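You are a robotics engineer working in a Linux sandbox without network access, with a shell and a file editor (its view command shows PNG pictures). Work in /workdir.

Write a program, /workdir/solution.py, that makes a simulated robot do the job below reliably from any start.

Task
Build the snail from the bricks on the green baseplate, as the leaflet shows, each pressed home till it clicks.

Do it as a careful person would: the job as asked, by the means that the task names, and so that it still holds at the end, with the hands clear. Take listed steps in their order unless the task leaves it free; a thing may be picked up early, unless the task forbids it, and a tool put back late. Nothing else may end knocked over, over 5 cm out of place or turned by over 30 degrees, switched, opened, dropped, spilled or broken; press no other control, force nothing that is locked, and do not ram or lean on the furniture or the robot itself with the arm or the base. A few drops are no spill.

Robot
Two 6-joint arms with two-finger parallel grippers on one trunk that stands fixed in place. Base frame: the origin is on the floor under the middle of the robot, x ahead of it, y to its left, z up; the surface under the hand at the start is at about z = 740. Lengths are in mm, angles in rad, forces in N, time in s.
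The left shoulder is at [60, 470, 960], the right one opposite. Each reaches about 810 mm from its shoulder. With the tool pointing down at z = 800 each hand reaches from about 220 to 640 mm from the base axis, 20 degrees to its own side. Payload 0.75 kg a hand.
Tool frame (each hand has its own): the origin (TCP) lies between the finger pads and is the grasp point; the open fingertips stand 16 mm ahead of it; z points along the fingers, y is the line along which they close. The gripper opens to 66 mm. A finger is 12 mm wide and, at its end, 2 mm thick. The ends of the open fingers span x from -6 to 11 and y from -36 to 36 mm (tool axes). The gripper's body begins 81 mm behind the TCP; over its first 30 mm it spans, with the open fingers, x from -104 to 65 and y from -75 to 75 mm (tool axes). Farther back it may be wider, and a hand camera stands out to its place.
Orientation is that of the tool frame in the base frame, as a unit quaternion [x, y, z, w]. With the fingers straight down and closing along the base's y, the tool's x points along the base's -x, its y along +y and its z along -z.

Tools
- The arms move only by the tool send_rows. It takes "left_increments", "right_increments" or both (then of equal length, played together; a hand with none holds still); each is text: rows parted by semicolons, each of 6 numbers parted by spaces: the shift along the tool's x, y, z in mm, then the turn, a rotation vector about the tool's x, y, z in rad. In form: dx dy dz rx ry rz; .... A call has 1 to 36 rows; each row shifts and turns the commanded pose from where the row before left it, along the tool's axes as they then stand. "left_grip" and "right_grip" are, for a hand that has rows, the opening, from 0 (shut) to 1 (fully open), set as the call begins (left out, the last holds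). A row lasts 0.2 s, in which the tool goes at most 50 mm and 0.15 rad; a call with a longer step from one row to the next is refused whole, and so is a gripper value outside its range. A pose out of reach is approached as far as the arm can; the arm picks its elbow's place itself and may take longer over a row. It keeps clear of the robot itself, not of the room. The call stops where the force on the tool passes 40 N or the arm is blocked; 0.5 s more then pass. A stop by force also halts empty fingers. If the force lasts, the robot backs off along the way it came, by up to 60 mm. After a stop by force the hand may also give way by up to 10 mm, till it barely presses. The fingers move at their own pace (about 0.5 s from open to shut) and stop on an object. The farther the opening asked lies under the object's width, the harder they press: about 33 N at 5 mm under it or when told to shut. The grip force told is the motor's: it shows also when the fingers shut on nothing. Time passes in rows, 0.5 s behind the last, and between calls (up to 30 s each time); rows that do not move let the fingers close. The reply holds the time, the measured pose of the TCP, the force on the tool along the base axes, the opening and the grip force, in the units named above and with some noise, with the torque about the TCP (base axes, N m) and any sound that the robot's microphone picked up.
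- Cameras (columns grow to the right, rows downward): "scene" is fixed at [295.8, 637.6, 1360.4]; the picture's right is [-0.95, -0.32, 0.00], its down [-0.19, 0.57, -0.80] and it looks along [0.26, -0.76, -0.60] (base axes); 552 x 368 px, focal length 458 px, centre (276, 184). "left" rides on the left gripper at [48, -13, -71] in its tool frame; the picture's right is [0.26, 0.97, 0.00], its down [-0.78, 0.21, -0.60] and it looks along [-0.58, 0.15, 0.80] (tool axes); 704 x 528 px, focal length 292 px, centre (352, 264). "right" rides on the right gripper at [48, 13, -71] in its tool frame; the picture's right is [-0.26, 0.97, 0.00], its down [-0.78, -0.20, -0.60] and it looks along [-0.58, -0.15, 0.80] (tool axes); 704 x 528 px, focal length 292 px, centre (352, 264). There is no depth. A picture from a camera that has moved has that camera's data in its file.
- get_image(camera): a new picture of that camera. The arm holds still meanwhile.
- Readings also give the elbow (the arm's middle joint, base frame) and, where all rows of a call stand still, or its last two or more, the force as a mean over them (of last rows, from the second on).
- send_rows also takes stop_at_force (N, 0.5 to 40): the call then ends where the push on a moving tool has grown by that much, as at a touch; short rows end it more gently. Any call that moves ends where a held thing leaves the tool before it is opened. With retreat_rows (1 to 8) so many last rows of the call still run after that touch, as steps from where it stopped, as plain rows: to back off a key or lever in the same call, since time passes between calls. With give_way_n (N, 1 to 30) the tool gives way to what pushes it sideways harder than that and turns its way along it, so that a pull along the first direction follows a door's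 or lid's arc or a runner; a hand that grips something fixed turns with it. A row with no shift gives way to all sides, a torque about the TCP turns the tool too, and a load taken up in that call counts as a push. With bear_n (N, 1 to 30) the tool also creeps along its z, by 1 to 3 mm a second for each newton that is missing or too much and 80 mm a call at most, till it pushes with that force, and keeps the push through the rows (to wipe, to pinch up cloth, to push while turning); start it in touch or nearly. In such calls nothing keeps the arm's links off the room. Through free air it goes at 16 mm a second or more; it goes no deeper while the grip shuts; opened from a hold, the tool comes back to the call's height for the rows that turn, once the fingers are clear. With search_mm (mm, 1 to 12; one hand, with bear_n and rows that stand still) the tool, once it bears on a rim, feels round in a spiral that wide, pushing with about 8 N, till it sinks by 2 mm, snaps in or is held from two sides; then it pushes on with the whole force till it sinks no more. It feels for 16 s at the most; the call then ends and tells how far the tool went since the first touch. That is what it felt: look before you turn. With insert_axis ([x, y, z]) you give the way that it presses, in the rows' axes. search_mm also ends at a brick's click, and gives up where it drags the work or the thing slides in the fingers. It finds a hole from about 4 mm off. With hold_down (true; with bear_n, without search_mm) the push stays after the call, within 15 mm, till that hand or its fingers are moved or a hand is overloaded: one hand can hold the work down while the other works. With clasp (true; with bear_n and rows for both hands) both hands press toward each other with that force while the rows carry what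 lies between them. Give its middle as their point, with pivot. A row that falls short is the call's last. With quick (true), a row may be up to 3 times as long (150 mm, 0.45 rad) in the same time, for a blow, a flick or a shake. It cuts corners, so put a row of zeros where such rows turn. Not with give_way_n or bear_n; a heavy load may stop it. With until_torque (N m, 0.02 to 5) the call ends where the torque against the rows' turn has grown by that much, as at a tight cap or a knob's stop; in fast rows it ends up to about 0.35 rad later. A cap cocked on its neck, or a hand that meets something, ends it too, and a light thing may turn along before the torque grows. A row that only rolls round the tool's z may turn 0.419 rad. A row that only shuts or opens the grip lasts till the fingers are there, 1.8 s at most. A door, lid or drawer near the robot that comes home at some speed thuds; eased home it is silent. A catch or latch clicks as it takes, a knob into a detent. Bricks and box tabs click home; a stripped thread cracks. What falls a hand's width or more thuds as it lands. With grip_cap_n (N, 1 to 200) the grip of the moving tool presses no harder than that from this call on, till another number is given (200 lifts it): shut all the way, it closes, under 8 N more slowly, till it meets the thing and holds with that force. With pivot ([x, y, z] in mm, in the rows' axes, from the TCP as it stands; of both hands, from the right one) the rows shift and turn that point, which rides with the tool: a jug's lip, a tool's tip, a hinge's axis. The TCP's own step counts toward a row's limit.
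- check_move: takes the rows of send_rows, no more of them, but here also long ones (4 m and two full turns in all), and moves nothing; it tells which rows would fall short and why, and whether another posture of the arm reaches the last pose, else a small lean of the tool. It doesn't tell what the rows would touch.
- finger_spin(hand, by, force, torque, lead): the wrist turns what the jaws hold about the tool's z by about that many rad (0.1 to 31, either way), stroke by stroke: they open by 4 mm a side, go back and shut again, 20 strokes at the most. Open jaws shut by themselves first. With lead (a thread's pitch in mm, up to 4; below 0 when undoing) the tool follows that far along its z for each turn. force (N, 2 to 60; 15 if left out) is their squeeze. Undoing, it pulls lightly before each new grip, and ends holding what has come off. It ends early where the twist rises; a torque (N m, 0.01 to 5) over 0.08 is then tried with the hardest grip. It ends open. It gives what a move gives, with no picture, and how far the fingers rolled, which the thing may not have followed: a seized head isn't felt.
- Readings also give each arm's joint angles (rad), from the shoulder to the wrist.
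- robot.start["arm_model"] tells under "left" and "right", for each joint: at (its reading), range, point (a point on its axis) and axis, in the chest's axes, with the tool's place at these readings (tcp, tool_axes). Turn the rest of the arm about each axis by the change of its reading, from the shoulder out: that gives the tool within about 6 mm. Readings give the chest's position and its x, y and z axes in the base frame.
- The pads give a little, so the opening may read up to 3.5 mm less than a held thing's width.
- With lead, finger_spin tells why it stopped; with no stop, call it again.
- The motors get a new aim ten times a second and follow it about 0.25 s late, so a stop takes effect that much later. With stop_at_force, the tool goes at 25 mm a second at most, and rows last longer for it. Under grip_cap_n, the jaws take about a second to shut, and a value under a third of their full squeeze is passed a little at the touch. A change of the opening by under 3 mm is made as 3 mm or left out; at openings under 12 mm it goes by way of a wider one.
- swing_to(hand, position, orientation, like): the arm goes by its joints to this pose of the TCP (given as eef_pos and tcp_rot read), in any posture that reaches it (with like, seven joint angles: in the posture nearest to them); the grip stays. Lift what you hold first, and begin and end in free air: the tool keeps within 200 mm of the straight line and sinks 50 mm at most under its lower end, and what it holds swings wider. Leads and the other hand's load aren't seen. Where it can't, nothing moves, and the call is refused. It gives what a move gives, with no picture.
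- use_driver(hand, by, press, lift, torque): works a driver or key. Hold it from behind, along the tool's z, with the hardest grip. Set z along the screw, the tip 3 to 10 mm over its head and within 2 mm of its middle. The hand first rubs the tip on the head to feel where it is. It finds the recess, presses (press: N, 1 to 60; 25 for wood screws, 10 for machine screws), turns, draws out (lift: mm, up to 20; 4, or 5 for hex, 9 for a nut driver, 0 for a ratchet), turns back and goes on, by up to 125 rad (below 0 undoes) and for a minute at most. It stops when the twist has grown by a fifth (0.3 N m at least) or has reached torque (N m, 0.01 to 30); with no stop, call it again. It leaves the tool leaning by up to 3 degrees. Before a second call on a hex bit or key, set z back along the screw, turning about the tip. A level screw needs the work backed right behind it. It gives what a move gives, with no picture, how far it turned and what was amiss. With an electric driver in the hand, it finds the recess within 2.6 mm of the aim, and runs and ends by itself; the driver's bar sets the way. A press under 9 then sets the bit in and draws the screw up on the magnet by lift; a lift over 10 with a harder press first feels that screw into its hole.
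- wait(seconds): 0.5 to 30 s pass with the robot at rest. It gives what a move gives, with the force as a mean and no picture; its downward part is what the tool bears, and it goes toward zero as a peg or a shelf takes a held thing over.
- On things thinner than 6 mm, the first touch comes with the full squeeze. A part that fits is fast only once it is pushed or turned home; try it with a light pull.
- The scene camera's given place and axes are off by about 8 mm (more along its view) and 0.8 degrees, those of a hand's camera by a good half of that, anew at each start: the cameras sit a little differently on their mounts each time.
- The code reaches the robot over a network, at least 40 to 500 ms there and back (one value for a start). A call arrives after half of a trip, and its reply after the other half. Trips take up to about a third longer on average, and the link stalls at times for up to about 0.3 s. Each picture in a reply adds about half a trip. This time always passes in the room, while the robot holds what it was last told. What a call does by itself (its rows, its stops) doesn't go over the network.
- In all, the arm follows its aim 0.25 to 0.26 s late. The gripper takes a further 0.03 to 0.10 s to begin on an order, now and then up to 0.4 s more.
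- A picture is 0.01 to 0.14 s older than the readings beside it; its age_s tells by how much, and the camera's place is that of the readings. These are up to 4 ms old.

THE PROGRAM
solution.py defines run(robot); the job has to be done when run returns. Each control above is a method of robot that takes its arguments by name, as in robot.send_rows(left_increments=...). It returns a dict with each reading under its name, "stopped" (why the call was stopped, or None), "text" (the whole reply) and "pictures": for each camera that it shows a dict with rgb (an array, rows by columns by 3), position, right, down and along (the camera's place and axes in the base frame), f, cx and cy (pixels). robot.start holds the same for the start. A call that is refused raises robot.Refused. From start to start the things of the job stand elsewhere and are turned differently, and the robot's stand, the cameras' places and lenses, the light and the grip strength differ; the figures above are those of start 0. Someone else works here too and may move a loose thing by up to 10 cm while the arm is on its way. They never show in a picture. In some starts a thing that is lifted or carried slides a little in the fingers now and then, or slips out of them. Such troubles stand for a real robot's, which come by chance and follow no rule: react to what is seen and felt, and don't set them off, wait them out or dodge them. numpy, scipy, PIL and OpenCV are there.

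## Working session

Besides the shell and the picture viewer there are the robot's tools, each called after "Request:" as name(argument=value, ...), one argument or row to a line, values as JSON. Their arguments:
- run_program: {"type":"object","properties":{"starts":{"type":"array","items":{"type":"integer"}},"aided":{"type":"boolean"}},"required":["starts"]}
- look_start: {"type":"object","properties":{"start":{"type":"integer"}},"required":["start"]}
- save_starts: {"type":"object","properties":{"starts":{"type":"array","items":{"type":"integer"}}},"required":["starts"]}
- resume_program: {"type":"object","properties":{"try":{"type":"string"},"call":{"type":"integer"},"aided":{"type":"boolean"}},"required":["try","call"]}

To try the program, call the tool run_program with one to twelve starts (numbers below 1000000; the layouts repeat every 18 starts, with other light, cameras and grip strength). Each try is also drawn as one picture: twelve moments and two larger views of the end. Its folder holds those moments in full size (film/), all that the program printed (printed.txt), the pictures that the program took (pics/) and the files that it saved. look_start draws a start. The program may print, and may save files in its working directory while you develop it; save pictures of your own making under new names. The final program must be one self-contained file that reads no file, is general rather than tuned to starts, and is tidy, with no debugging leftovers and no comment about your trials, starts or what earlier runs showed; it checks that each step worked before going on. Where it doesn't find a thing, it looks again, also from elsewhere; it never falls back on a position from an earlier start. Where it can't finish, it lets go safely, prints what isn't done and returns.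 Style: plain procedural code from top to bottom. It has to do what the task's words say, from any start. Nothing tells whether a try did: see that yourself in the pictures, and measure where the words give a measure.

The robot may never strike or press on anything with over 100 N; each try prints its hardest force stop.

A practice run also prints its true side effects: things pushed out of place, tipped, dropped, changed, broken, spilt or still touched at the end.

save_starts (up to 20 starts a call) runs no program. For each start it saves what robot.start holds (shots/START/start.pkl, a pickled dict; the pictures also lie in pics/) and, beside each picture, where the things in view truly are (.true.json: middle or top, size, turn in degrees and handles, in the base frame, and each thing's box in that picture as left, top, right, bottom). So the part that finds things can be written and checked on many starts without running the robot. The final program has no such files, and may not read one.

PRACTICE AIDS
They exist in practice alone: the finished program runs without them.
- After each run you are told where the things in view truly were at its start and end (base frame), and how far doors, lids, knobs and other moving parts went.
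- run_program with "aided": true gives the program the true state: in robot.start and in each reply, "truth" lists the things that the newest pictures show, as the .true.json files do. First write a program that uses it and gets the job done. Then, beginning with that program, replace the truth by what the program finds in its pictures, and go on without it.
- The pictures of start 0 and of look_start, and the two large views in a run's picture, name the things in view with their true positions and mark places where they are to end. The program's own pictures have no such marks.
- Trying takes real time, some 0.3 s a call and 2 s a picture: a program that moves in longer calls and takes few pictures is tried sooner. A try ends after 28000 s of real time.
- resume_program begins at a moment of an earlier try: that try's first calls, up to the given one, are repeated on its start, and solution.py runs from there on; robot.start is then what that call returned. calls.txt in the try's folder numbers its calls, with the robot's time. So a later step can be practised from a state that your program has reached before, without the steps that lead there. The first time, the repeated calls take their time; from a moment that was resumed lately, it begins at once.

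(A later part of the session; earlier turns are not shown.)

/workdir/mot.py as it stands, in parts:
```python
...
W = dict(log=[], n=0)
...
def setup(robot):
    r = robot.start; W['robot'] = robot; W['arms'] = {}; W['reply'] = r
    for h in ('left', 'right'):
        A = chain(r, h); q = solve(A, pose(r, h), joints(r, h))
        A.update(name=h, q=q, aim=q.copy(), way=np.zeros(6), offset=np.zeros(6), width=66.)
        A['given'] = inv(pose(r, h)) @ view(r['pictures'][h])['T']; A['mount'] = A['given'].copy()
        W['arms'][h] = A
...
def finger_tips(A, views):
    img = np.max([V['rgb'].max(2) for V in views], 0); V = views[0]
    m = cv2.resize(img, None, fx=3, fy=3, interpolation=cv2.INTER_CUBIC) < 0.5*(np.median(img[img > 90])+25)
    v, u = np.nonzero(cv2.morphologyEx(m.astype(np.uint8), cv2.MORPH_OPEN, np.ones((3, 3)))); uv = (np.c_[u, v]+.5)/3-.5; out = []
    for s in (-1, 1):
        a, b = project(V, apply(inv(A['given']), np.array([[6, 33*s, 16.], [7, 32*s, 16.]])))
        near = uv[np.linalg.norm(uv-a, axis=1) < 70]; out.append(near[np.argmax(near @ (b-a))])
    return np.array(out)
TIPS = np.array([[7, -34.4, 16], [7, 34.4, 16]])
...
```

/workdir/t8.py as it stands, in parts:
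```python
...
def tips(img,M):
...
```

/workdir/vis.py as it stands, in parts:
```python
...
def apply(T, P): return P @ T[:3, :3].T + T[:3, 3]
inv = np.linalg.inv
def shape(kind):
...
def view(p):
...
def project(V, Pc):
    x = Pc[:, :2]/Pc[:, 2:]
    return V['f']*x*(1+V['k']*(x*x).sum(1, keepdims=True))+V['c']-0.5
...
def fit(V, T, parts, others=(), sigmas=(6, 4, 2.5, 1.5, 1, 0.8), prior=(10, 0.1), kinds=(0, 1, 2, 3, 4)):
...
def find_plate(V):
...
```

```bash
cd /workdir && cat vis.py
```

```text
import numpy as np, cv2
from scipy.spatial.transform import Rotation as Rot
G = dict(R=4.53, r=3.0, sh=4.12, H=19.2, h=6.4, gap=0.25, lip=7.0, flat=16.0, base=6.4)
PITCH = 16.0
def frame(R=np.eye(3), p=(0, 0, 0)):
    T = np.eye(4); T[:3, :3] = R; T[:3, 3] = p; return T
def turn(v): return Rot.from_rotvec(v).as_matrix()
def flat(x, y, z, yaw): return frame(turn([0, 0, yaw]), [x, y, z])
def apply(T, P): return P @ T[:3, :3].T + T[:3, 3]
inv = np.linalg.inv
def shape(kind):
    cols, rows, h = {'base': (12, 6, G['base']), '2x4': (4, 2, G['H']), '2x3': (3, 2, G['H']), '2x2': (2, 2, G['H']), 'slope': (2, 2, G['H']), 'plate': (2, 2, G['h']), 'round': (1, 1, G['H'])}[kind]
    a, b = cols*8-G['gap'], rows*8-G['gap']
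    studs = np.array([[(i-(cols-1)/2)*16, (j-(rows-1)/2)*16, h] for i in range(1 if kind == 'slope' else cols) for j in range(rows)])
    prof = [(-a, 0), (a, 0), (a, h), (-a, h)]
    if kind == 'slope': prof = [(-a, 0), (a, 0), (a, G['lip']), (-16+G['flat'], h), (-a, h)]
    prof = np.array(prof, float)
    d = np.roll(prof, -1, 0)-prof
    n = np.c_[d[:, 1], np.zeros(len(d)), -d[:, 0]]; n /= np.linalg.norm(n, axis=1)[:, None]
    V = np.c_[prof[:, 0], np.zeros(len(d)), prof[:, 1]]
    planes = np.r_[np.c_[n, (n*V).sum(1)], [[0, 1, 0, b], [0, -1, 0, b]]]
    k = len(prof); Y = np.array([0, b, 0]); edges = []
    for i in range(k):
        edges += [(V[i]-Y, V[i]+Y, i, (i-1) % k), (V[i]+Y, V[(i+1) % k]+Y, i, k), (V[i]-Y, V[(i+1) % k]-Y, i, k+1)]
    return dict(kind=kind, a=a, b=b, h=h, studs=studs, planes=planes, edges=edges, corners=np.r_[V+Y, V-Y])
def ring(c, r, n):
    t = (np.arange(n)+0.5)*2*np.pi/n
    u = np.c_[np.cos(t), np.sin(t), 0*t]; d = np.c_[-np.sin(t), np.cos(t), 0*t]
    return (c[:, None]+r*u).reshape(-1, 3), np.tile(d, (len(c), 1)), np.tile(u, (len(c), 1))
def outline(S, eye, step=2.0, n=16):
    P, D, K = [], [], []
    def add(p, d, k): P.append(p); D.append(np.broadcast_to(d, p.shape)); K.append(np.full(len(p), k))
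    if S['kind'] == 'round':
        p, d, u = ring(np.array([[0, 0, S['h']]]), S['a'], 32); add(p, d, 1)
        p, d, u = ring(np.zeros((1, 3)), S['a'], 32); m = ((eye-p)*u).sum(1) > 0; add(p[m], d[m], 0)
        dist = np.hypot(*eye[:2])
        if dist > S['a']:
            for s in (-1, 1):
                t = np.arctan2(eye[1], eye[0])+s*np.arccos(S['a']/dist)
                z = np.arange(1, S['h'], step); add(np.c_[S['a']*np.cos(t)+0*z, S['a']*np.sin(t)+0*z, z], np.array([0, 0, 1.]), 0)
    else:
        front = S['planes'][:, :3] @ eye > S['planes'][:, 3]
        for p, q, i, j in S['edges']:
            if front[i] or front[j]:
                L = np.linalg.norm(q-p); m = max(2, int(L/step))
                add(p+np.outer((np.arange(m)+0.5)/m, q-p), (q-p)/L, 1 if front[i] and front[j] else 0)
    top = S['studs']+[0, 0, G['sh']]
    p, d, u = ring(top, G['R'], n); add(p, d, 2)
    p, d, u = ring(top, G['r'], n); add(p, d, 3)
    p, d, u = ring(S['studs'], G['R'], n); m = ((eye-p)*u).sum(1) > 0; add(p[m], d[m], 4)
    return np.vstack(P), np.vstack(D), np.concatenate(K)
def hides(S, P, eye):
    v = eye-P
    def cyl(c, r, h):
        o = P[:, None]-c; vv = v[:, None]
        A = (vv[..., :2]**2).sum(-1)+1e-9; B = (o[..., :2]*vv[..., :2]).sum(-1); C = (o[..., :2]**2).sum(-1)-r*r
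        disc = B*B-A*C; s = np.sqrt(np.maximum(disc, 0))
        z0, z1 = -o[..., 2]/vv[..., 2], (h-o[..., 2])/vv[..., 2]
        lo = np.maximum(np.maximum((-B-s)/A, np.minimum(z0, z1)), 0); hi = np.minimum(np.minimum((-B+s)/A, np.maximum(z0, z1)), 1)
        return ((disc > 0) & (hi > lo)).any(1)
    if S['kind'] == 'round': out = cyl(np.zeros((1, 3)), S['a']-0.05, S['h']-0.05)
    else:
        g = P @ S['planes'][:, :3].T-S['planes'][:, 3]+0.05; r = v @ S['planes'][:, :3].T
        t = -g/np.where(np.abs(r) < 1e-9, 1e-9, r)
        out = np.where(r < 0, t, 0).max(1).clip(0) < np.where(r >= 0, t, 1).min(1).clip(None, 1)
    return out | cyl(S['studs'], G['R']-0.05, G['sh']-0.05)
def view(p):
    R = np.c_[p['right'], p['down'], p['along']]; U, _, Vt = np.linalg.svd(R)
    rgb = p['rgb']
    img = np.sqrt(rgb.astype(np.float32)+8)*16
    dark = (cv2.GaussianBlur(rgb, (0, 0), 1.5).max(2) < 45).astype(np.uint8)
    dark = cv2.morphologyEx(dark, cv2.MORPH_OPEN, np.ones((5, 5)))
    n, lab = cv2.connectedComponents(dark)
    m = np.isin(lab, np.setdiff1d(lab[-1], [0])).astype(np.uint8)
    m = cv2.dilate(cv2.morphologyEx(m, cv2.MORPH_CLOSE, np.ones((15, 15))), np.ones((9, 9)))
    return dict(T=frame(U @ Vt, p['position']), f=p['f'], c=np.array([p['cx'], p['cy']]), img=cv2.GaussianBlur(img, (0, 0), 0.7), rgb=rgb, mask=m > 0, k=0.0)
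def project(V, Pc):
    x = Pc[:, :2]/Pc[:, 2:]
    return V['f']*x*(1+V['k']*(x*x).sum(1, keepdims=True))+V['c']-0.5
def samples(V, T, parts, others=()):
    eye = V['T'][:3, 3]; Ps, Ds, Ks = [], [], []
    for S, L in parts:
        p, d, k = outline(S, apply(inv(T @ L), eye)); Ps.append(apply(L, p)); Ds.append(d @ L[:3, :3].T); Ks.append(k)
    P, D, K = np.vstack(Ps), np.vstack(Ds), np.concatenate(Ks)
    Pc = apply(inv(V['T']) @ T, P); uv = project(V, Pc); h, w = V['mask'].shape
    ok = (Pc[:, 2] > 20) & (uv[:, 0] > 4) & (uv[:, 0] < w-5) & (uv[:, 1] > 4) & (uv[:, 1] < h-5)
    ok[ok] = ~V['mask'][uv[ok, 1].astype(int), uv[ok, 0].astype(int)]
    for S, W in [(S, T @ L) for S, L in parts]+list(others):
        if ok.any(): ok[ok] = ~hides(S, apply(inv(W) @ T, P[ok]), apply(inv(W), eye))
    return P[ok], D[ok], K[ok]
def measure(V, T, P, D, reach):
    C = inv(V['T']) @ T; Pc = apply(C, P); uv = project(V, Pc)
    t = project(V, apply(C, P+0.1*D))-uv; t /= np.linalg.norm(t, axis=1)[:, None]+1e-9
    n = np.c_[-t[:, 1], t[:, 0]]
    s = np.arange(-reach-1, reach+1.01, 0.5)
    xy = (uv[:, None]+n[:, None]*s[:, None]).astype(np.float32)
    prof = cv2.remap(V['img'], xy[..., 0], xy[..., 1], cv2.INTER_CUBIC, borderMode=cv2.BORDER_REPLICATE)
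    g = np.linalg.norm(prof[:, 2:]-prof[:, :-2], axis=2); s = s[1:-1]
    a, b, c = g[:, :-2], g[:, 1:-1], g[:, 2:]
    peak = (b >= a) & (b > c)
    at = s[1:-1]+0.25*(a-c)/np.minimum(a-2*b+c, -1e-6)*peak
    return Pc, uv, n, at, b*peak
def fit(V, T, parts, others=(), sigmas=(6, 4, 2.5, 1.5, 1, 0.8), prior=(10, 0.1), kinds=(0, 1, 2, 3, 4)):
    T0 = T.copy()
    for sg in sigmas:
        P, D, K = samples(V, T, parts, others); m = np.isin(K, kinds); P, D, K = P[m], D[m], K[m]
        if len(P) < 10: return T, None
        for it in range(2):
            Pc, uv, n, at, g = measure(V, T, P, D, 2.5*sg+1)
            C = inv(V['T']) @ T
            gc = V['f']/Pc[:, 2:]*np.c_[n, -(n*Pc[:, :2]).sum(1)/Pc[:, 2]]
            go = gc @ C[:3, :3]; J = np.c_[go, np.cross(P, go)]
            e = inv(T0) @ T; e = np.r_[e[:3, 3], Rot.from_matrix(e[:3, :3]).as_rotvec()]
            W0 = np.diag(np.repeat(1/np.array(prior)**2, 3)); x = np.zeros(6)
            for em in range(4):
                w = g*g*np.exp(-0.5*((at-(J @ x)[:, None])/sg)**2); sw = w.sum(1)
                r = (w*at).sum(1)/(sw+1e-9); conf = sw/(sw+30)
                W = conf/(sg*sg*8)
                x = np.linalg.solve((J.T*W) @ J+W0, (J.T*W) @ r-W0 @ e)
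            T = T @ frame(turn(x[3:]), x[:3])
    return T, dict(P=P, K=K, uv=uv, n=n, r=r-J @ x, conf=conf, J=J, Pc=Pc)
def draw(V, T, parts, others=(), s=2, img=None, col=(255, 0, 255)):
    if img is None: img = cv2.resize(V['rgb'][..., ::-1], None, fx=s, fy=s, interpolation=cv2.INTER_CUBIC)
    P, D, K = samples(V, T, parts, others)
    for u, v in project(V, apply(inv(V['T']) @ T, P)):
        cv2.circle(img, (int(round(((u+.5)*s-.5)*16)), int(round(((v+.5)*s-.5)*16))), 12, col, -1, cv2.LINE_AA, 4)
    return img
def green(V):
    c = cv2.GaussianBlur(V['rgb'], (0, 0), 1).astype(np.float32)
    return (c[..., 1] > 1.25*np.maximum(c[..., 0], c[..., 2])+4)
def coarse(V, T, S, m):
    from scipy.optimize import minimize
    m = m & ~V['mask']
    mm = cv2.resize(m.astype(np.float32), None, fx=.5, fy=.5, interpolation=cv2.INTER_AREA); ok = cv2.resize((~V['mask']).astype(np.float32), None, fx=.5, fy=.5, interpolation=cv2.INTER_AREA)
    def mv(x): return T @ frame(turn(x[3:]*0.01), x[:3])
    def cost(x):
        Pc = apply(inv(V['T']) @ mv(x), S['corners']); Pc[:, 2] = Pc[:, 2].clip(5)
        im = np.zeros(mm.shape, np.uint8); cv2.fillConvexPoly(im, cv2.convexHull((project(V, Pc)*8).astype(np.int32)), 255, cv2.LINE_AA, 4)
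        im = im/255*ok
        return -(im*mm).sum()/(im+mm-im*mm).sum()+2e-5*(x*x).sum()
    x = np.zeros(6)
    for k in range(2):
        x = minimize(cost, x, method='Nelder-Mead', options=dict(initial_simplex=x+np.r_[np.zeros((1, 6)), np.eye(6)*5], xatol=.1, fatol=1e-4)).x
    return mv(x), -cost(x)
def floor_map(V, z, x0, y0, nx, ny, scale):
    K = np.array([[V['f'], 0, V['c'][0]-0.5], [0, V['f'], V['c'][1]-0.5], [0, 0, 1]])
    return K @ inv(V['T'])[:3] @ np.array([[1/scale, 0, x0], [0, 1/scale, y0], [0, 0, z], [0, 0, 1]])
def on_plane(V, uv, T, z):
    C = inv(T) @ V['T']; r = np.c_[(uv+0.5-V['c'])/V['f'], np.ones(len(uv))] @ C[:3, :3].T
    return C[:3, 3]+r*((z-C[2, 3])/r[:, 2:])
def stud_marks(V, z, reach=330):
    s = 1.5; n = int(2*reach*s); x0, y0 = V['T'][:2, 3]+100*V['T'][:2, 2]-reach
    H = floor_map(V, z, x0, y0, n, n, s)
    warp = lambda im: cv2.warpPerspective(im, H, (n, n), flags=cv2.INTER_LINEAR | cv2.WARP_INVERSE_MAP)
    im = warp(V['img']); ok = warp((~V['mask']).astype(np.float32)) > 0.99
    j, i = np.mgrid[:n, :n]; ok &= H[2, 0]*i+H[2, 1]*j+H[2, 2] > 20
    gx, gy = cv2.Sobel(im, -1, 1, 0)/8, cv2.Sobel(im, -1, 0, 1)/8
    xx, yy, xy = (gx*gx).sum(2), (gy*gy).sum(2), (gx*gy).sum(2); w = ok/(xx+yy+4)
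    v, u = np.mgrid[-8:9, -8:9]; r = np.hypot(u, v)/s; band = ((r > 2.4) & (r < 5))*1.0; band /= band.sum(); t = 2*np.arctan2(v, u)
    resp = cv2.filter2D((xx-yy)*w, -1, band*np.cos(t))+cv2.filter2D(2*xy*w, -1, band*np.sin(t))
    j, i = np.nonzero((resp == cv2.dilate(resp, np.ones((15, 15)))) & (resp > 0.25) & ok)
    return np.c_[x0+i/s, y0+j/s, z+0*i], resp[j, i]
def pixels(V, P):
    Pc = apply(inv(V['T']), P); uv = project(V, Pc); h, w = V['mask'].shape
    ok = (Pc[:, 2] > 20) & (uv[:, 0] > 4) & (uv[:, 0] < w-5) & (uv[:, 1] > 4) & (uv[:, 1] < h-5)
    ij = np.where(ok[:, None], uv, 0).round().astype(int)
    return uv, (ij[:, 1], ij[:, 0]), ok & ~V['mask'][ij[:, 1], ij[:, 0]]
def find_plate(V):
    from scipy.optimize import least_squares
    top = G['base']+G['sh']; g = green(V)
    P, _ = stud_marks(V, 740+top)
    uv, ij, ok = pixels(V, P); ok &= cv2.dilate(g.astype(np.uint8), np.ones((15, 15)))[ij] > 0
    P, uv = P[ok], uv[ok]
    if len(P) < 10: return None
    d = (P[:, None, 0]-P[:, 0])+1j*(P[:, None, 1]-P[:, 1])
    side = np.abs(np.abs(d)-16) < 1.8
    cross = (side*np.exp(4j*np.angle(d))).sum(1); score = np.abs((np.abs(d) < 36) @ cross)*(np.abs(cross) > 2.5)
    k = np.argmax(score)
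    if score[k] < 15: return None
    T0 = T = flat(*P[k, :2], 740, np.angle(cross[k])/4); x = np.zeros(6)
    for radius in (26, 40, 60, 90, 130, 220, 220):
        L = on_plane(V, uv, T, top)[:, :2]; cell = np.round(L/16)
        use = (np.linalg.norm(L-16*cell, axis=1) < 3) & (np.linalg.norm(L, axis=1) < radius)
        x = least_squares(lambda x: np.r_[(on_plane(V, uv[use], T0 @ frame(turn(x[3:]/100), x[:3]), top)[:, :2]-16*cell[use]).ravel()*2, x/[5, 5, 10, 3, 3, 10]], x, loss='soft_l1').x
        T = T0 @ frame(turn(x[3:]/100), x[:3])
    i, j = np.mgrid[-13:14, -13:14]
    c = cv2.GaussianBlur(V['rgb'], (0, 0), 1).astype(np.float32); pale = (c.max(2) < 1.3*c.min(2))
    ev = np.zeros(i.size)
    for a, b in ((-5, -5), (-5, 5), (5, -5), (5, 5)):
        _, ij, ok = pixels(V, apply(T, np.c_[i.ravel()*16+a, j.ravel()*16+b, np.full(i.size, G['base'])]))
        ev += ok*(g[ij]*1.0-pale[ij])/4
    ev = ev.reshape(i.shape); cell = cell[use & (np.abs(cell) < 14).all(1)].astype(int)+13
    ev[cell[:, 0], cell[:, 1]] = 1
    options = sorted(((ev[a:a+n, b:b+m].sum(), a, b, n, m) for n, m in ((12, 6), (6, 12)) for a in range(14-n, 14) for b in range(14-m, 14)), reverse=True)
    s, a, b, n, m = options[0]
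    if s < 15 or s-options[1][0] < 1.0: return None
    return T @ flat((a-13+(n-1)/2)*16, (b-13+(m-1)/2)*16, 0, 0 if n == 12 else np.pi/2)
```

```bash
cd /workdir && cat kin.py mot.py e3.py e4.py
```

```text
import numpy as np
from scipy.spatial.transform import Rotation as Rot
from vis import frame, turn, inv
def chain(start, h):
    m = start['arm_model'][h]; use = [0, 1, 3, 4, 5, 6]
    o = np.array(start['chest position']); g = lambda k: np.array(m[k], float)[use]
    U, _, Vt = np.linalg.svd(np.array(m['tool_axes']).T)
    ax = g('axis'); ax /= np.linalg.norm(ax, axis=1)[:, None]
    return dict(at=g('at'), range=g('range'), point=g('point')+o, axis=ax, tool=frame(U @ Vt, m['tcp']+o))
def forward(A, q):
    T = np.eye(4); ax = np.zeros((6, 3)); pt = np.zeros((6, 3))
    Rs = Rot.from_rotvec(A['axis']*(q-A['at'])[:, None]).as_matrix()
    for j in range(6):
        ax[j] = T[:3, :3] @ A['axis'][j]; pt[j] = T[:3, :3] @ A['point'][j]+T[:3, 3]
        T = T @ frame(Rs[j], A['point'][j]-Rs[j] @ A['point'][j])
    T = T @ A['tool']
    return T, np.r_[np.cross(ax, T[:3, 3]-pt).T, ax.T]
def gap(T0, T1): return np.r_[T1[:3, 3]-T0[:3, 3], Rot.from_matrix(T1[:3, :3] @ T0[:3, :3].T).as_rotvec()]
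def solve(A, T, q):
    q = np.array(q, float)
    for i in range(30):
        F, J = forward(A, q); e = gap(F, T)
        if np.abs(e*[1, 1, 1, 200, 200, 200]).max() < 0.01: break
        d = np.linalg.solve(J, e); q += d*min(1, 0.4/np.abs(d).max())
    return q
def pose(r, h): return frame(Rot.from_quat(r[h+'_tcp_rot']).as_matrix(), r[h+'_eef_pos'])
def joints(r, h): return np.array(r[h+'_joint angles'])[[0, 1, 3, 4, 5, 6]]
from vis import *
from kin import *
from scipy.optimize import least_squares
DOWN = np.diag([-1., 1, -1])
LAG = np.array([0, -8, 2, 0, 0, 0])/1000
BAND = np.array([3, 17, 7, 4, 7, 5])/1000
W = dict(log=[], n=0)
def say(*a): print('%6.1f' % W['reply']['time_s'], *a)
def setup(robot):
    r = robot.start; W['robot'] = robot; W['arms'] = {}; W['reply'] = r
    for h in ('left', 'right'):
        A = chain(r, h); q = solve(A, pose(r, h), joints(r, h))
        A.update(name=h, q=q, aim=q.copy(), way=np.zeros(6), offset=np.zeros(6), width=66.)
        A['given'] = inv(pose(r, h)) @ view(r['pictures'][h])['T']; A['mount'] = A['given'].copy()
        W['arms'][h] = A
def tool(A): return forward(A, A['q']+A['offset'])[0]
def send(A, rows, grip=None, **opt):
    h = A['name']
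    if grip is not None: opt[h+'_grip'] = float(np.clip(grip/66, 0, 1))
    r = W['robot'].send_rows(**{h+'_increments': '; '.join(' '.join('%.5f' % v for v in row) for row in rows)}, **opt)
    W['reply'] = r; A['q'] = solve(A, pose(r, h), joints(r, h)); A['width'] = r[h+'_gripper_width']
    extra = [l for l in r['text'].split('\n') if not l.startswith(('left_', 'right_', 'time_s', 'chest', 'stops so far')) and 'joints allow' not in l]
    if extra or r['stopped']: say('   >>', r['stopped'], extra)
    return r
def play(A, aims, grip=None, rest=0, **opt):
    Ts = [forward(A, q)[0] for q in [A['aim']]+list(aims)]
    rows = [np.r_[d[:3, 3], Rot.from_matrix(d[:3, :3]).as_rotvec()] for d in (inv(a) @ b for a, b in zip(Ts, Ts[1:]))]+[np.zeros(6)]*rest
    for k in range(0, len(rows), 36):
        r = send(A, rows[k:k+36], grip, **opt)
        if r['stopped']:
            A['aim'] = A['q'].copy(); A['way'][:] = 0
            return False
    if len(aims): A['aim'] = np.array(aims[-1])
    return True
def posture(A, T):
    d = T[:3, 3]-200*T[:3, 2]-A['point'][1]
    q = solve(A, T, [np.arctan2(d[1], d[0])*A['axis'][0, 2], 0.7, 1.3, 0, 1.1, 0])-A['offset']
    q[5] = (q[5]+np.pi) % (2*np.pi)-np.pi
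    ok = (q > A['range'][:, 0]+0.04).all() and (q < A['range'][:, 1]-0.04).all() and np.abs(gap(forward(A, q+A['offset'])[0], T)).max() < 0.1
    return q if ok else None
def path(A, goals, step=28):
    q0 = A['q']; aims = []; last = q0
    for T in goals:
        q1 = posture(A, T)
        p0, p1 = forward(A, q0)[0][:3, 3], forward(A, q1)[0][:3, 3]
        n = int(max(np.linalg.norm(p1-p0)/step, (np.abs(q1-q0)[[0, 3, 5]].sum()+abs((q1-q0)[[1, 2, 4]].sum()))/0.12))+1
        for s in np.arange(1, n+1)/n:
            q = q0+s*(q1-q0)
            q = solve(A, frame(forward(A, q)[0][:3, :3], p0+s*(p1-p0)), q)
            moved = np.abs(q-last) > 0.001
            A['way'] = np.where(moved, np.sign(q-last), A['way']); last = np.where(moved, q, last)
            aims.append(q+LAG+BAND*A['way'])
        q0 = q1
    return aims
def glide(A, *goals, step=28, grip=None, rest=1, **opt):
    return play(A, path(A, goals, step), grip, rest, **opt)
def servo(A, T, tol=(0.25, 0.25, 1.0), tries=6, verbose=False):
    q1 = posture(A, T); boost = np.zeros(6)
    for k in range(tries):
        e = gap(tool(A), T)
        if verbose: say('servo', e[:3], np.degrees(e[3:]), (q1-A['q'])*1000, A['way'])
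        if (np.abs(e[:3]) < tol).all() and np.abs(e[3:]).max() < 0.006: return True
        d = q1-A['q']; need = np.abs(d) > [0.0003, 0.0015, 0.0005, 0.002, 0.0015, 0.003]
        way = np.where(need, np.sign(d), A['way'])
        aim = A['aim']+d*need+0.7*BAND*(way-A['way']); A['way'] = way
        if not play(A, [aim], rest=1): return False
    return False
def shoot(A):
    p = W['robot'].get_image(camera=A['name'])['pictures'][A['name']]
    V = view(p); A['q'] = solve(A, V['T'] @ inv(A['given']), A['q'])
    V['q'] = A['q'].copy(); V['T'] = tool(A) @ A['mount']; V['width'] = A['width']
    return V
def aimed(p, yaw, lean=0.0): return frame(turn([0, 0, yaw]) @ turn([0, -lean, 0]) @ DOWN, p)
def yaw_of(T): return np.arctan2(T[1, 0], T[0, 0])
def finger_tips(A, views):
    img = np.max([V['rgb'].max(2) for V in views], 0); V = views[0]
    m = cv2.resize(img, None, fx=3, fy=3, interpolation=cv2.INTER_CUBIC) < 0.5*(np.median(img[img > 90])+25)
    v, u = np.nonzero(cv2.morphologyEx(m.astype(np.uint8), cv2.MORPH_OPEN, np.ones((3, 3)))); uv = (np.c_[u, v]+.5)/3-.5; out = []
    for s in (-1, 1):
        a, b = project(V, apply(inv(A['given']), np.array([[6, 33*s, 16.], [7, 32*s, 16.]])))
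        near = uv[np.linalg.norm(uv-a, axis=1) < 70]; out.append(near[np.argmax(near @ (b-a))])
    return np.array(out)
TIPS = np.array([[7, -34.4, 16], [7, 34.4, 16]])
def calibrate(A, seen, tips, tipw=1.0):
    P0 = seen[0][0]['T'] @ seen[0][1]
    def model(x): return frame(turn(x[9:12]), x[6:9]) @ A['given'], flat(P0[0, 3]+x[12], P0[1, 3]+x[13], 740+x[14], yaw_of(P0)+x[15])
    def resid(x):
        M, P = model(x); R = []
        for V, C, H in seen:
            E = inv(C) @ inv(forward(A, V['q']+x[:6])[0] @ M) @ P
            R.append(np.linalg.cholesky(inv(inv(H)*30+np.diag([.4, .4, .4, .002, .002, .002])**2)).T @ np.r_[E[:3, 3], Rot.from_matrix(E[:3, :3]).as_rotvec()])
        R.append((project(seen[0][0], apply(inv(M), TIPS))-tips).ravel()*tipw)
        return np.r_[np.concatenate(R), x/np.r_[.005, .012, .012, .025, .025, .08, 5, 5, 7, .007, .007, .007, 100, 100, 3, 1]]
    f = least_squares(resid, np.zeros(16), loss='soft_l1', x_scale=np.r_[[.01]*6, 1, 1, 1, .01, .01, .01, 1, 1, 1, .01]); x = f.x
    A['offset'] = x[:6]; A['mount'], P = model(x)
    say('calibrated', A['name'], 'cost %.1f' % f.cost, np.degrees(x[:6]), x[6:9], np.degrees(x[9:12]), 'tips', (project(seen[0][0], apply(inv(A['mount']), TIPS))-tips).ravel(), P[:3, 3])
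    return P
import pickle
I4 = np.eye(4)
def colour_mask(V, name):
    c = cv2.GaussianBlur(V['rgb'], (0, 0), 1).astype(np.float32); r, g, b = c[..., 0], c[..., 1], c[..., 2]
    return {'blue': (b > 1.3*r+5) & (b > g), 'yellow': (g > 1.3*b) & (r > g) & (g > .5*r), 'red': r > 1.8*g}[name]
def snap(name, V, items):
    img = None
    for T, parts, others in items: img = draw(V, T, parts, others, img=img)
    cv2.imwrite('d_%03d_%s.jpg' % (W['n'], name), img); W['n'] += 1
def show(T): return np.r_[T[:3, 3], Rot.from_matrix(T[:3, :3]).as_euler('xyz', degrees=True)]
def see_plate(V, T, parts, others=(), far=False):
    if far:
        T, sc = coarse(V, T, parts[0][0], green(V))
        T, _ = fit(V, T, parts, sigmas=(6, 4, 2.5), kinds=(0,))
    else: T, _ = fit(V, T, parts, others, sigmas=(5, 4, 3), prior=(5, .01))
    return fit(V, T, parts, others, sigmas=(2.5, 1.5, 1, 0.8), prior=(50, .3))
def run(robot):
    np.set_printoptions(precision=2, suppress=True, linewidth=200)
    setup(robot); A = W['arms']['right']; truth = robot.start['truth']
    glide(W['arms']['left'], aimed([300, 400, 950], 0))
    t = [t for t in truth if 'base plate' in t['name']][0]
    P = flat(*t['centre'][:2], 740, np.radians(t['yaw'])); parts = [(shape('base'), I4)]; seen = []
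    for yaw in (-0.8, 0.6, 1.6, 2.8):
        glide(A, aimed(P[:3, 3]+[-10*np.cos(yaw), -10*np.sin(yaw), 110], yaw))
        V = shoot(A); T, d = see_plate(V, P, parts, far=True); say('plate', show(T), d['conf'].mean(), gap(tool(A), aimed(P[:3, 3]+[-10*np.cos(yaw), -10*np.sin(yaw), 110], yaw)))
        seen.append((V, inv(V['T']) @ T, (d['J'].T*d['conf']) @ d['J']))
    tips = finger_tips(A, [s[0] for s in seen])
    calibrate(A, seen, tips, 0.01)
    P = calibrate(A, seen, tips)
    jobs = [('yellow two-by-four brick', 'yellow', '2x4', (610, -422), -32, 0, (0, 0), dict(bear_n=10)),
            ('red two-by-three brick', 'red', '2x3', (501, -395), -40, 1, (0, 0.8), dict(bear_n=10)),
            ('yellow two-by-two brick', 'yellow', '2x2', (354, -172), 48, 0, (1.5, 0), dict(bear_n=10))]
    for name, col, kind, near, x, layer, off, opt in jobs:
        t = min([t for t in truth if t['name'] == name], key=lambda t: np.hypot(*(np.array(t['centre'][:2])-near)))
        S = shape(kind); B = flat(*t['centre'][:2], 740, np.radians(t['yaw']))
        yaw = min([yaw_of(B)+k*np.pi for k in range(-2, 3)], key=lambda y: abs(y-0.7)); B = flat(*B[:3, 3], yaw)
        up = tool(A); up[2, 3] = max(up[2, 3], 850)
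        glide(A, up, aimed(B[:3, 3]+[0, 0, 110], yaw), aimed(B[:3, 3]+[0, 0, 60], yaw), grip=66)
        V = shoot(A); B, d = fit(V, B, [(S, I4)], sigmas=(8, 6, 4, 2.5, 1.5, 1, .8), prior=(5, .01)); say('brick', show(B), t['centre'], t['yaw'], d['conf'].mean())
        snap('brick', V, [(B, [(S, I4)], ())])
        G_ = aimed(B[:3, 3]+[0, 0, 23], yaw_of(B))
        glide(A, G_, step=12, grip=52); say('at grasp', gap(tool(A), G_))
        servo(A, G_, tol=(.7, .7, 1), verbose=True)
        before = inv(tool(A)) @ B
        play(A, [], grip=0, rest=4); say('width', A['width'], W['reply']['right_grasp_force'], gap(tool(A), G_))
        L = flat(x, 0, 6.4+19.2*layer, 0); H = before.copy(); H[1, 3] = 0
        goal = lambda dz: P @ flat(off[0], off[1], dz, 0) @ L @ inv(H)
        up = tool(A); up[2, 3] += 100
        glide(A, up, goal(80), goal(30))
        for dz in (30, 6.5, 6.5):
            if dz < 30: glide(A, goal(dz), step=8)
            servo(A, goal(dz), verbose=True)
            V = shoot(A); Bh = V['T'] @ inv(A['mount']) @ H
            P, d = see_plate(V, P, parts, [(S, Bh)])
            Bh, e = fit(V, Bh, [(S, I4)], sigmas=(5, 4, 2.5, 1.5, 1, .8), prior=(3, .05)); H = inv(tool(A)) @ Bh
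            say('plate', show(P), 'hand', show(inv(frame(DOWN)) @ H), 'rel', show(inv(P @ L) @ Bh), d['conf'].mean(), e['conf'].mean())
            snap('hover', V, [(P, parts, [(S, Bh)]), (Bh, [(S, I4)], ())])
        for n in (6, 15, 30):
            r = send(A, [np.zeros(6)]*8, bear_n=n, insert_axis=list(-tool(A)[2, :3]))
            A['aim'] = A['q'].copy(); A['way'][:] = 0
            say('bear', n, 'by reading', show(inv(P @ L) @ tool(A) @ H), r['right_wrist_force'], A['width'])
            V = shoot(A); Bh = V['T'] @ inv(A['mount']) @ H
            P2, d = see_plate(V, P, parts, [(S, Bh)])
            Bh, e = fit(V, Bh, [(S, I4)], sigmas=(5, 4, 2.5, 1.5, 1, .8), prior=(3, .05))
            say('plate', show(P2), 'hand', show(inv(frame(DOWN)) @ inv(tool(A)) @ Bh), 'rel', show(inv(P2 @ L) @ Bh))
            snap('press', V, [(P2, parts, [(S, Bh)]), (Bh, [(S, I4)], ())])
        play(A, [], grip=45, rest=3)
        up = tool(A); up[2, 3] += 50; glide(A, up, step=12); say('up', gap(tool(A), up))
        V = shoot(A); P, d = see_plate(V, P, parts, [(S, P @ L)])
        Bh, e = fit(V, P @ L, [(S, I4)], sigmas=(5, 4, 2.5, 1.5, 1, .8), prior=(3, .05)); say('result', show(inv(P @ L) @ Bh), show(P))
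        parts.append((S, L))
import pickle
def run(robot):
    np.set_printoptions(precision=2, suppress=True, linewidth=200)
    setup(robot); log = []
    L, R = W['arms']['left'], W['arms']['right']
    glide(L, aimed([330, 400, 960], -np.pi/2+0.3))
    for A, ys, yaw in ((R, (-470, -380, -290, -200, -110), np.pi/2-0.26), (L, (400, 310, 220, 130), -np.pi/2+0.26)):
        for y in ys:
            glide(A, aimed([450, y, 920], yaw, -0.15))
            p = robot.get_image(camera=A['name'])['pictures'][A['name']]; log.append((A['name'], W['reply'], p))
        glide(A, aimed([330, 400*np.sign(y), 960], yaw))
    pickle.dump((robot.start, log), open('log.pkl', 'wb'))
```

```bash
cd /workdir && cat > x1.py <<'E'
import pickle, numpy as np, cv2
st, log = pickle.load(open('runs/007_start0/log.pkl','rb'))
ims=[l[2]['rgb'][...,::-1] for l in log]
rows=[np.hstack(ims[i:i+3]) for i in (0,3,6)]
cv2.imwrite('v/s0.png', cv2.resize(np.vstack(rows),None,fx=.85,fy=.85,interpolation=cv2.INTER_AREA))
E
python x1.py; ls runs; ls runs/007_start0
```

```text
002_start1
003_start0
004_start1
005_start11
005_start12
005_start7
006_start1
007_start0
007_start10
007_start2
007_start3
007_start4
007_start5
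007_start6
007_start8
007_start9
calls.txt
film
film.png
log.pkl
pics
printed.txt
solution.py
```

View /workdir/v/s0.png

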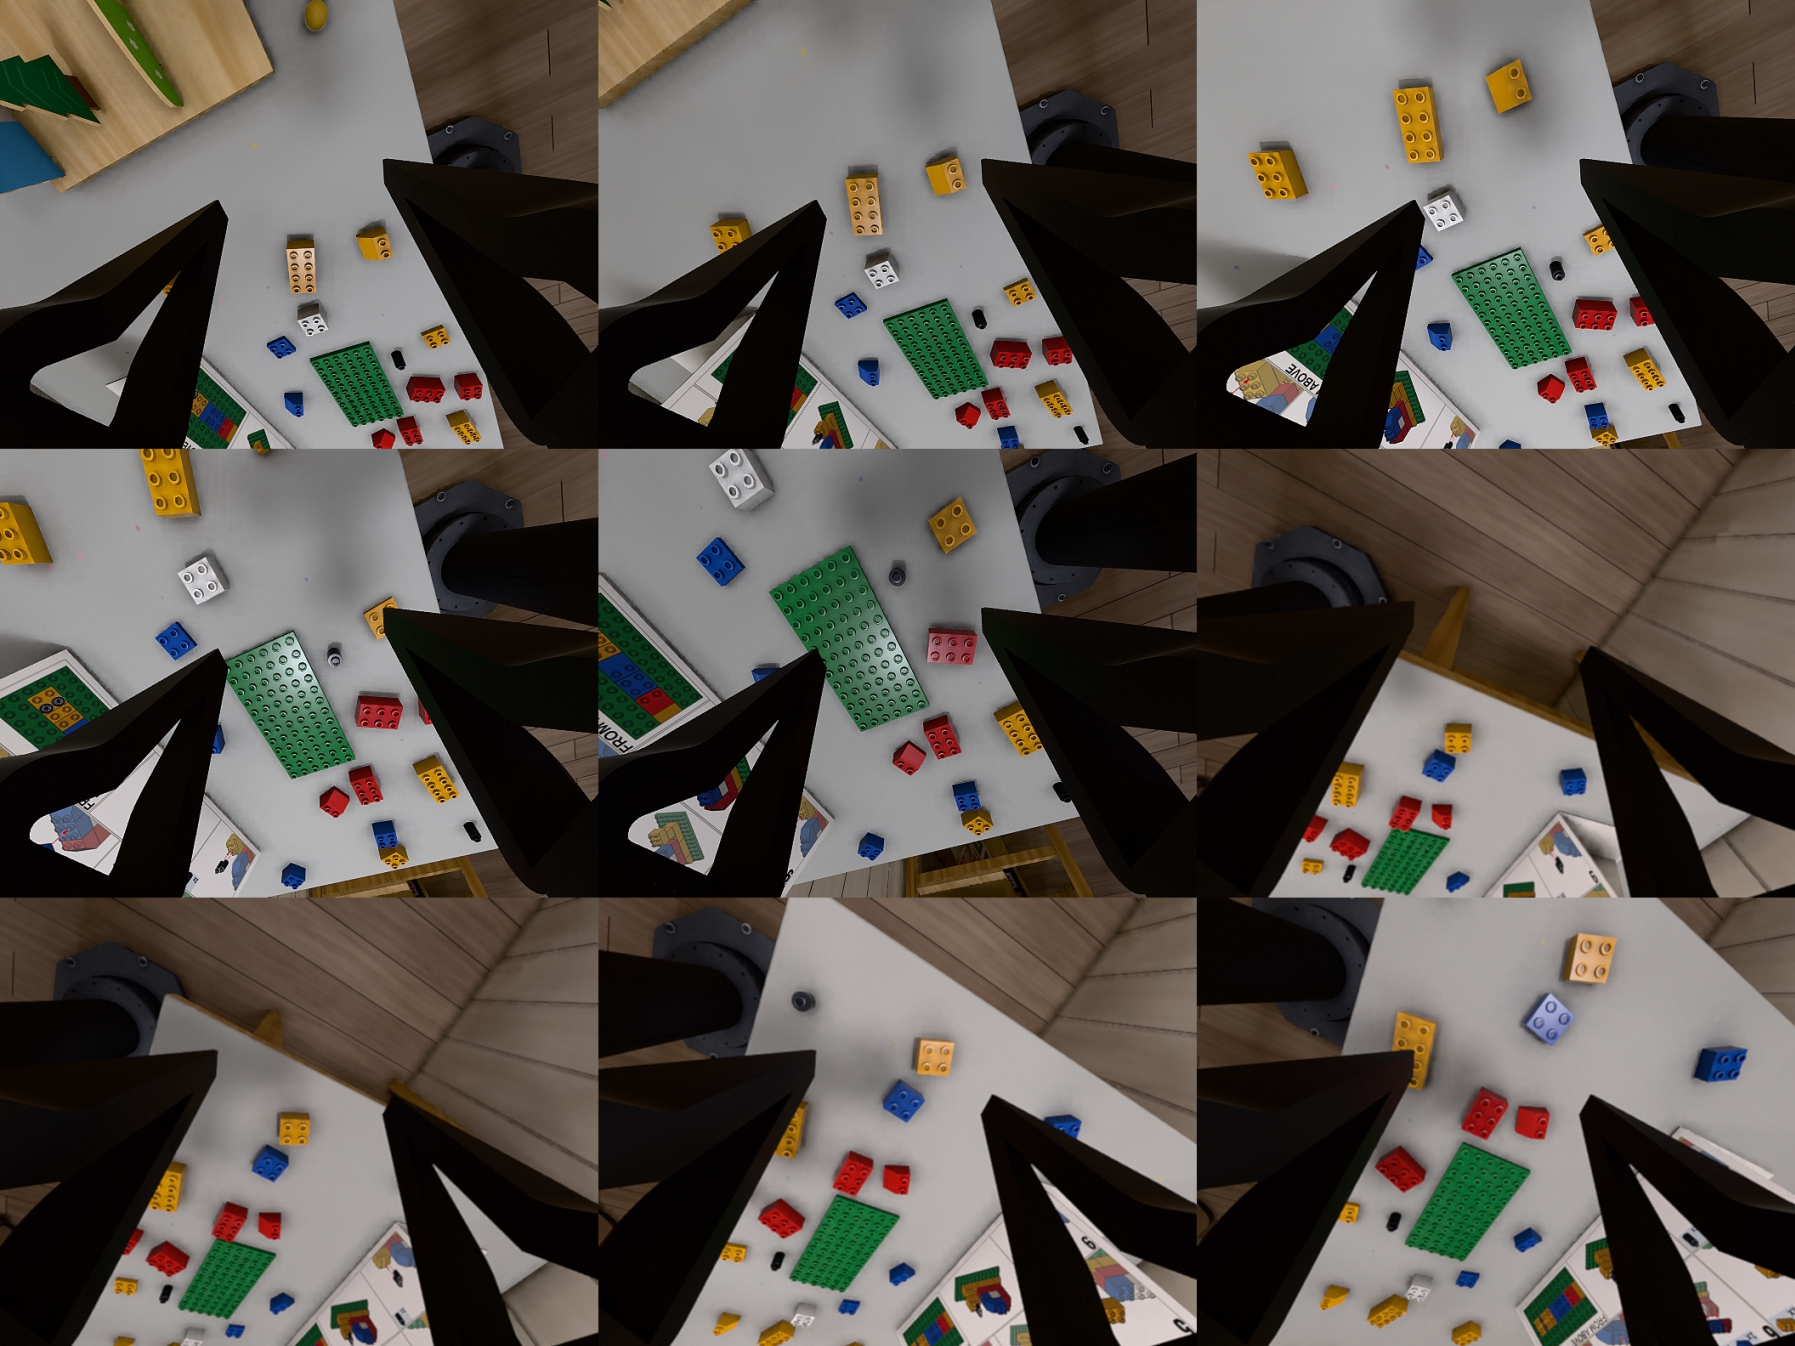

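View /workdir/start0/pics/000_scene.png

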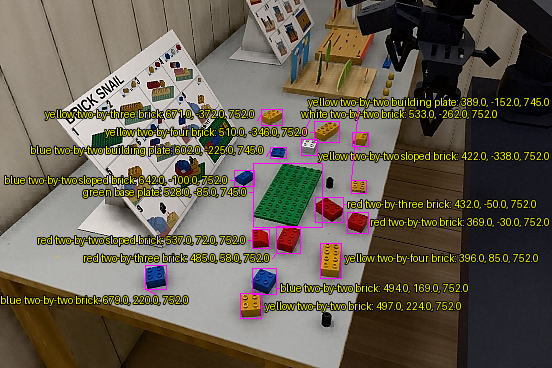

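```bash
cd /workdir && cat > x2.py <<'E'
import pickle, numpy as np, cv2, json, time
from mot import *
np.set_printoptions(precision=2, suppress=True, linewidth=200)
class R: pass
tiles=[]
for s in (0,2,3,4,5,6,8,9,10):
    st, log = pickle.load(open(f'runs/007_start{s}/log.pkl','rb'))
    R.start=st; setup(R)
    row=[]
    for h in ('right','left'):
        A=W['arms'][h]
        ims=[l[2]['rgb'] for l in log if l[0]==h]+[st['pictures'][h]['rgb']]
        mx=np.max(ims,0)
        V=view(log[0][2])
        uv=project(V, apply(inv(A['given']), TIPS))
        for u,v in uv:
            u,v=int(u),int(v)
            t=cv2.resize(mx[v-35:v+35,u-35:u+35,::-1],None,fx=3,fy=3,interpolation=cv2.INTER_CUBIC)
            t=(255*(t/255)**0.6).astype(np.uint8)
            cv2.circle(t,(105,105),3,(0,0,255),-1); row.append(t)
    tiles.append(np.vstack(row))
cv2.imwrite('v/tips.png',np.hstack(tiles))
E
python x2.py
```

```text
(no output)
```

View /workdir/v/tips.png

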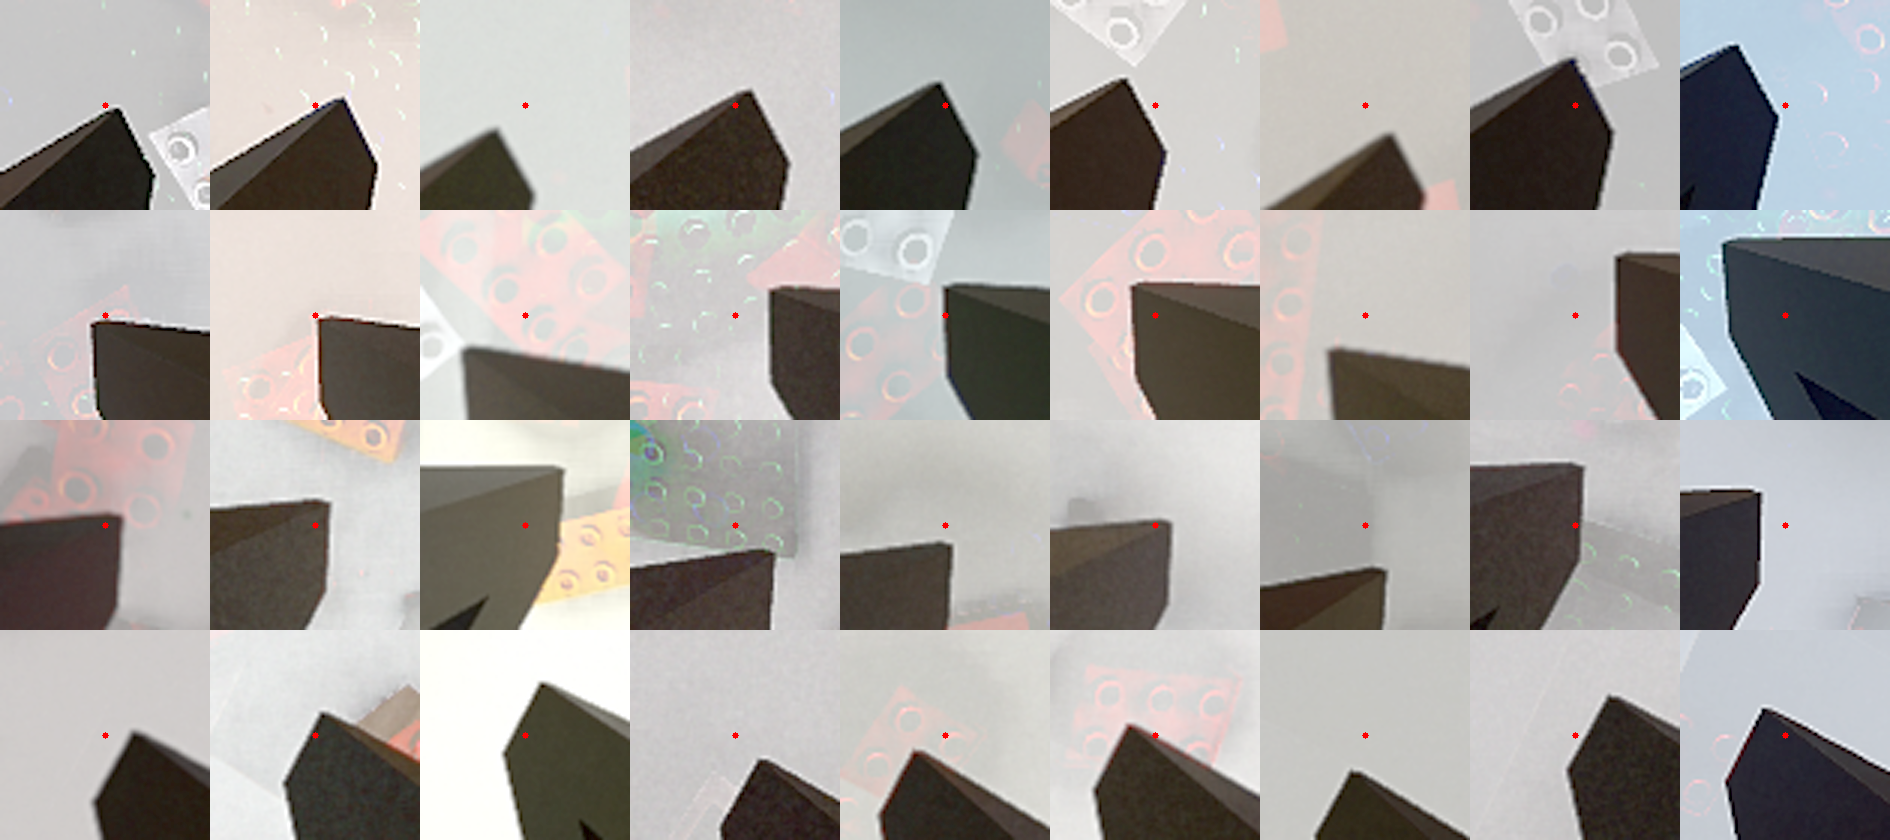

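```bash
cd /workdir && python - <<'E'
import re
s=open('mot.py').read()
a=s.index('def finger_tips'); b=s.index('TIPS =')
s=s[:a]+'''def finger_tips(A, views):
    img = np.max([V['rgb'].max(2) for V in views], 0); out = []
    for s in (-1, 1):
        a, b = project(views[0], apply(inv(A['given']), np.array([[7, 34.4*s, 16.], [8, 33.4*s, 16.]])))
        u0, v0 = a.astype(int)-50
        patch = cv2.resize(img[v0:v0+100, u0:u0+100], None, fx=3, fy=3, interpolation=cv2.INTER_CUBIC)
        level, _ = cv2.threshold(patch, 0, 1, cv2.THRESH_OTSU)
        m = cv2.morphologyEx((patch < level).astype(np.uint8), cv2.MORPH_OPEN, np.ones((3, 3)))
        _, lab, stats, _ = cv2.connectedComponentsWithStats(m)
        v, u = np.nonzero(lab == 1+np.argmax(stats[1:, 4])); uv = (np.c_[u, v]+.5)/3-.5+[u0, v0]
        out.append(uv[np.argmax(uv @ (b-a))])
    return np.array(out)
'''+s[b:]
open('mot.py','w').write(s)
E
cat > x2.py <<'E'
import pickle, numpy as np, cv2, json, time
from mot import *
np.set_printoptions(precision=1, suppress=True, linewidth=200)
class R: pass
tiles=[]
def show(T): return np.r_[T[:3, 3], Rot.from_matrix(T[:3, :3]).as_euler('xyz', degrees=True)]
for s in (0,2,3,4,5,6,8,9,10):
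    st, log = pickle.load(open(f'runs/007_start{s}/log.pkl','rb'))
    R.start=st; setup(R)
    row=[]
    for h in ('right','left'):
        A=W['arms'][h]
        Vs=[view(l[2]) for l in log if l[0]==h]
        mx=np.max([V['rgb'] for V in Vs],0)
        tips=finger_tips(A,Vs)
        for u,v in tips:
            t=cv2.resize(mx[int(v)-15:int(v)+15,int(u)-15:int(u)+15,::-1],None,fx=6,fy=6,interpolation=cv2.INTER_CUBIC)
            t=(255*(t/255)**0.6).astype(np.uint8)
            cv2.circle(t,(int((u-int(u)+15.5)*6),int((v-int(v)+15.5)*6)),3,(0,0,255),-1); row.append(t)
        out=[]
        for V in Vs:
            t0=time.time(); T=find_plate(V)
            if T is None: out.append('none'); continue
            T,d=fit(V,T,[(shape('base'),np.eye(4))],sigmas=(2.5,1.5,1,.8),prior=(50,.3))
            out.append('%s %.2f'%(show(T)[[0,1,2,5]],d['conf'].mean()))
        print(s,h,' | '.join(out))
    tiles.append(np.vstack(row))
cv2.imwrite('v/tips.png',np.hstack(tiles))
E
python x2.py
```

```text
0 right [559.9 -78.4 758.2  85.6] 0.98 | [551.8 -76.7 754.5  85.6] 0.99 | [543.2 -75.4 749.4  85.7] 0.99 | [535.5 -74.3 743.4  86. ] 0.99 | [529.3 -73.5 738.   86.4] 0.98
0 left none | none | [531.7 -91.3 752.1  90.7] 0.91 | [526.9 -88.9 748.9  90.5] 0.92
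2 right [ 511.3 -186.8  729.5   83.3] 0.99 | [ 513.3 -188.9  731.3   83.2] 0.99 | [ 515.2 -190.2  733.4   83.3] 0.99 | [ 516.4 -191.4  735.6   83.1] 0.99 | none
2 left none | none | [ 491.7 -184.   726.8   79.5] 0.96 | [ 499.3 -183.4  730.6   79.8] 0.97
3 right none | [476.9 -14.9 719.3  -5.6] 0.87 | [483.3 -16.3 723.5  -5.9] 0.89 | [489.5 -16.3 727.7  -6.4] 0.91 | [493.6 -18.5 734.8  -6.7] 0.91
3 left none | [505.6  -8.6 740.6  -5.4] 0.97 | [500.7  -7.5 738.7  -5.3] 0.97 | [495.2  -7.6 737.   -5.4] 0.97
4 right [437.7 -59.4 730.7  92.8] 0.95 | [435.  -60.6 731.1  92.6] 0.97 | [432.8 -63.  733.3  92.5] 0.98 | [429.9 -65.2 736.9  92.4] 0.98 | [426.3 -66.  740.8  92.3] 0.96
4 left none | [431.  -58.1 740.6  95.8] 0.98 | [429.9 -57.3 740.6  95.8] 0.98 | [428.1 -56.3 740.   95.8] 0.98
5 right none | [539.7 -59.9 741.4  29.6] 0.96 | [534.1 -59.8 741.5  29.6] 0.97 | [527.9 -60.4 742.4  29.8] 0.97 | [521.7 -60.  741.4  29.9] 0.95
5 left none | none | [537.6 -75.5 754.8  36.3] 0.97 | [529.  -76.3 748.8  36. ] 0.97
6 right none | [484.2 -77.  736.9  91.9] 0.99 | [486.3 -74.8 739.3  91.7] 0.99 | [488.1 -73.2 740.3  91.6] 0.98 | none
6 left none | [495.1 -81.5 744.1  93.6] 0.95 | [488.2 -79.2 740.3  93.4] 0.96 | [481.7 -77.2 737.3  93. ] 0.97
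8 right none | [533.  -40.7 727.7  -4.1] 0.87 | [535.1 -40.9 727.7  -4.4] 0.88 | [536.2 -43.1 730.1  -4.5] 0.89 | [536.  -45.3 733.3  -4.4] 0.90
8 left none | [539.4 -50.5 738.5  -2.1] 0.97 | [535.5 -48.1 736.8  -2.2] 0.97 | [532.2 -46.5 736.1  -2.3] 0.97
9 right none | [566.2 -18.1 733.5 -10.4] 0.96 | [561.9 -20.2 735.  -10.4] 0.97 | [557.5 -22.  737.6 -10.6] 0.97 | [552.3 -23.4 740.4 -10.7] 0.97
9 left none | [552.   -4.5 749.9  -4.6] 0.97 | [547.8  -3.6 747.   -4.8] 0.97 | [544.5  -3.1 744.4  -5. ] 0.97
10 right none | none | none | none | [ 383.  -122.7  736.4   13.1] 0.97
10 left none | none | [ 372.2 -112.6  738.5   11.7] 0.98 | [ 373.7 -111.1  737.4   11.7] 0.98
```

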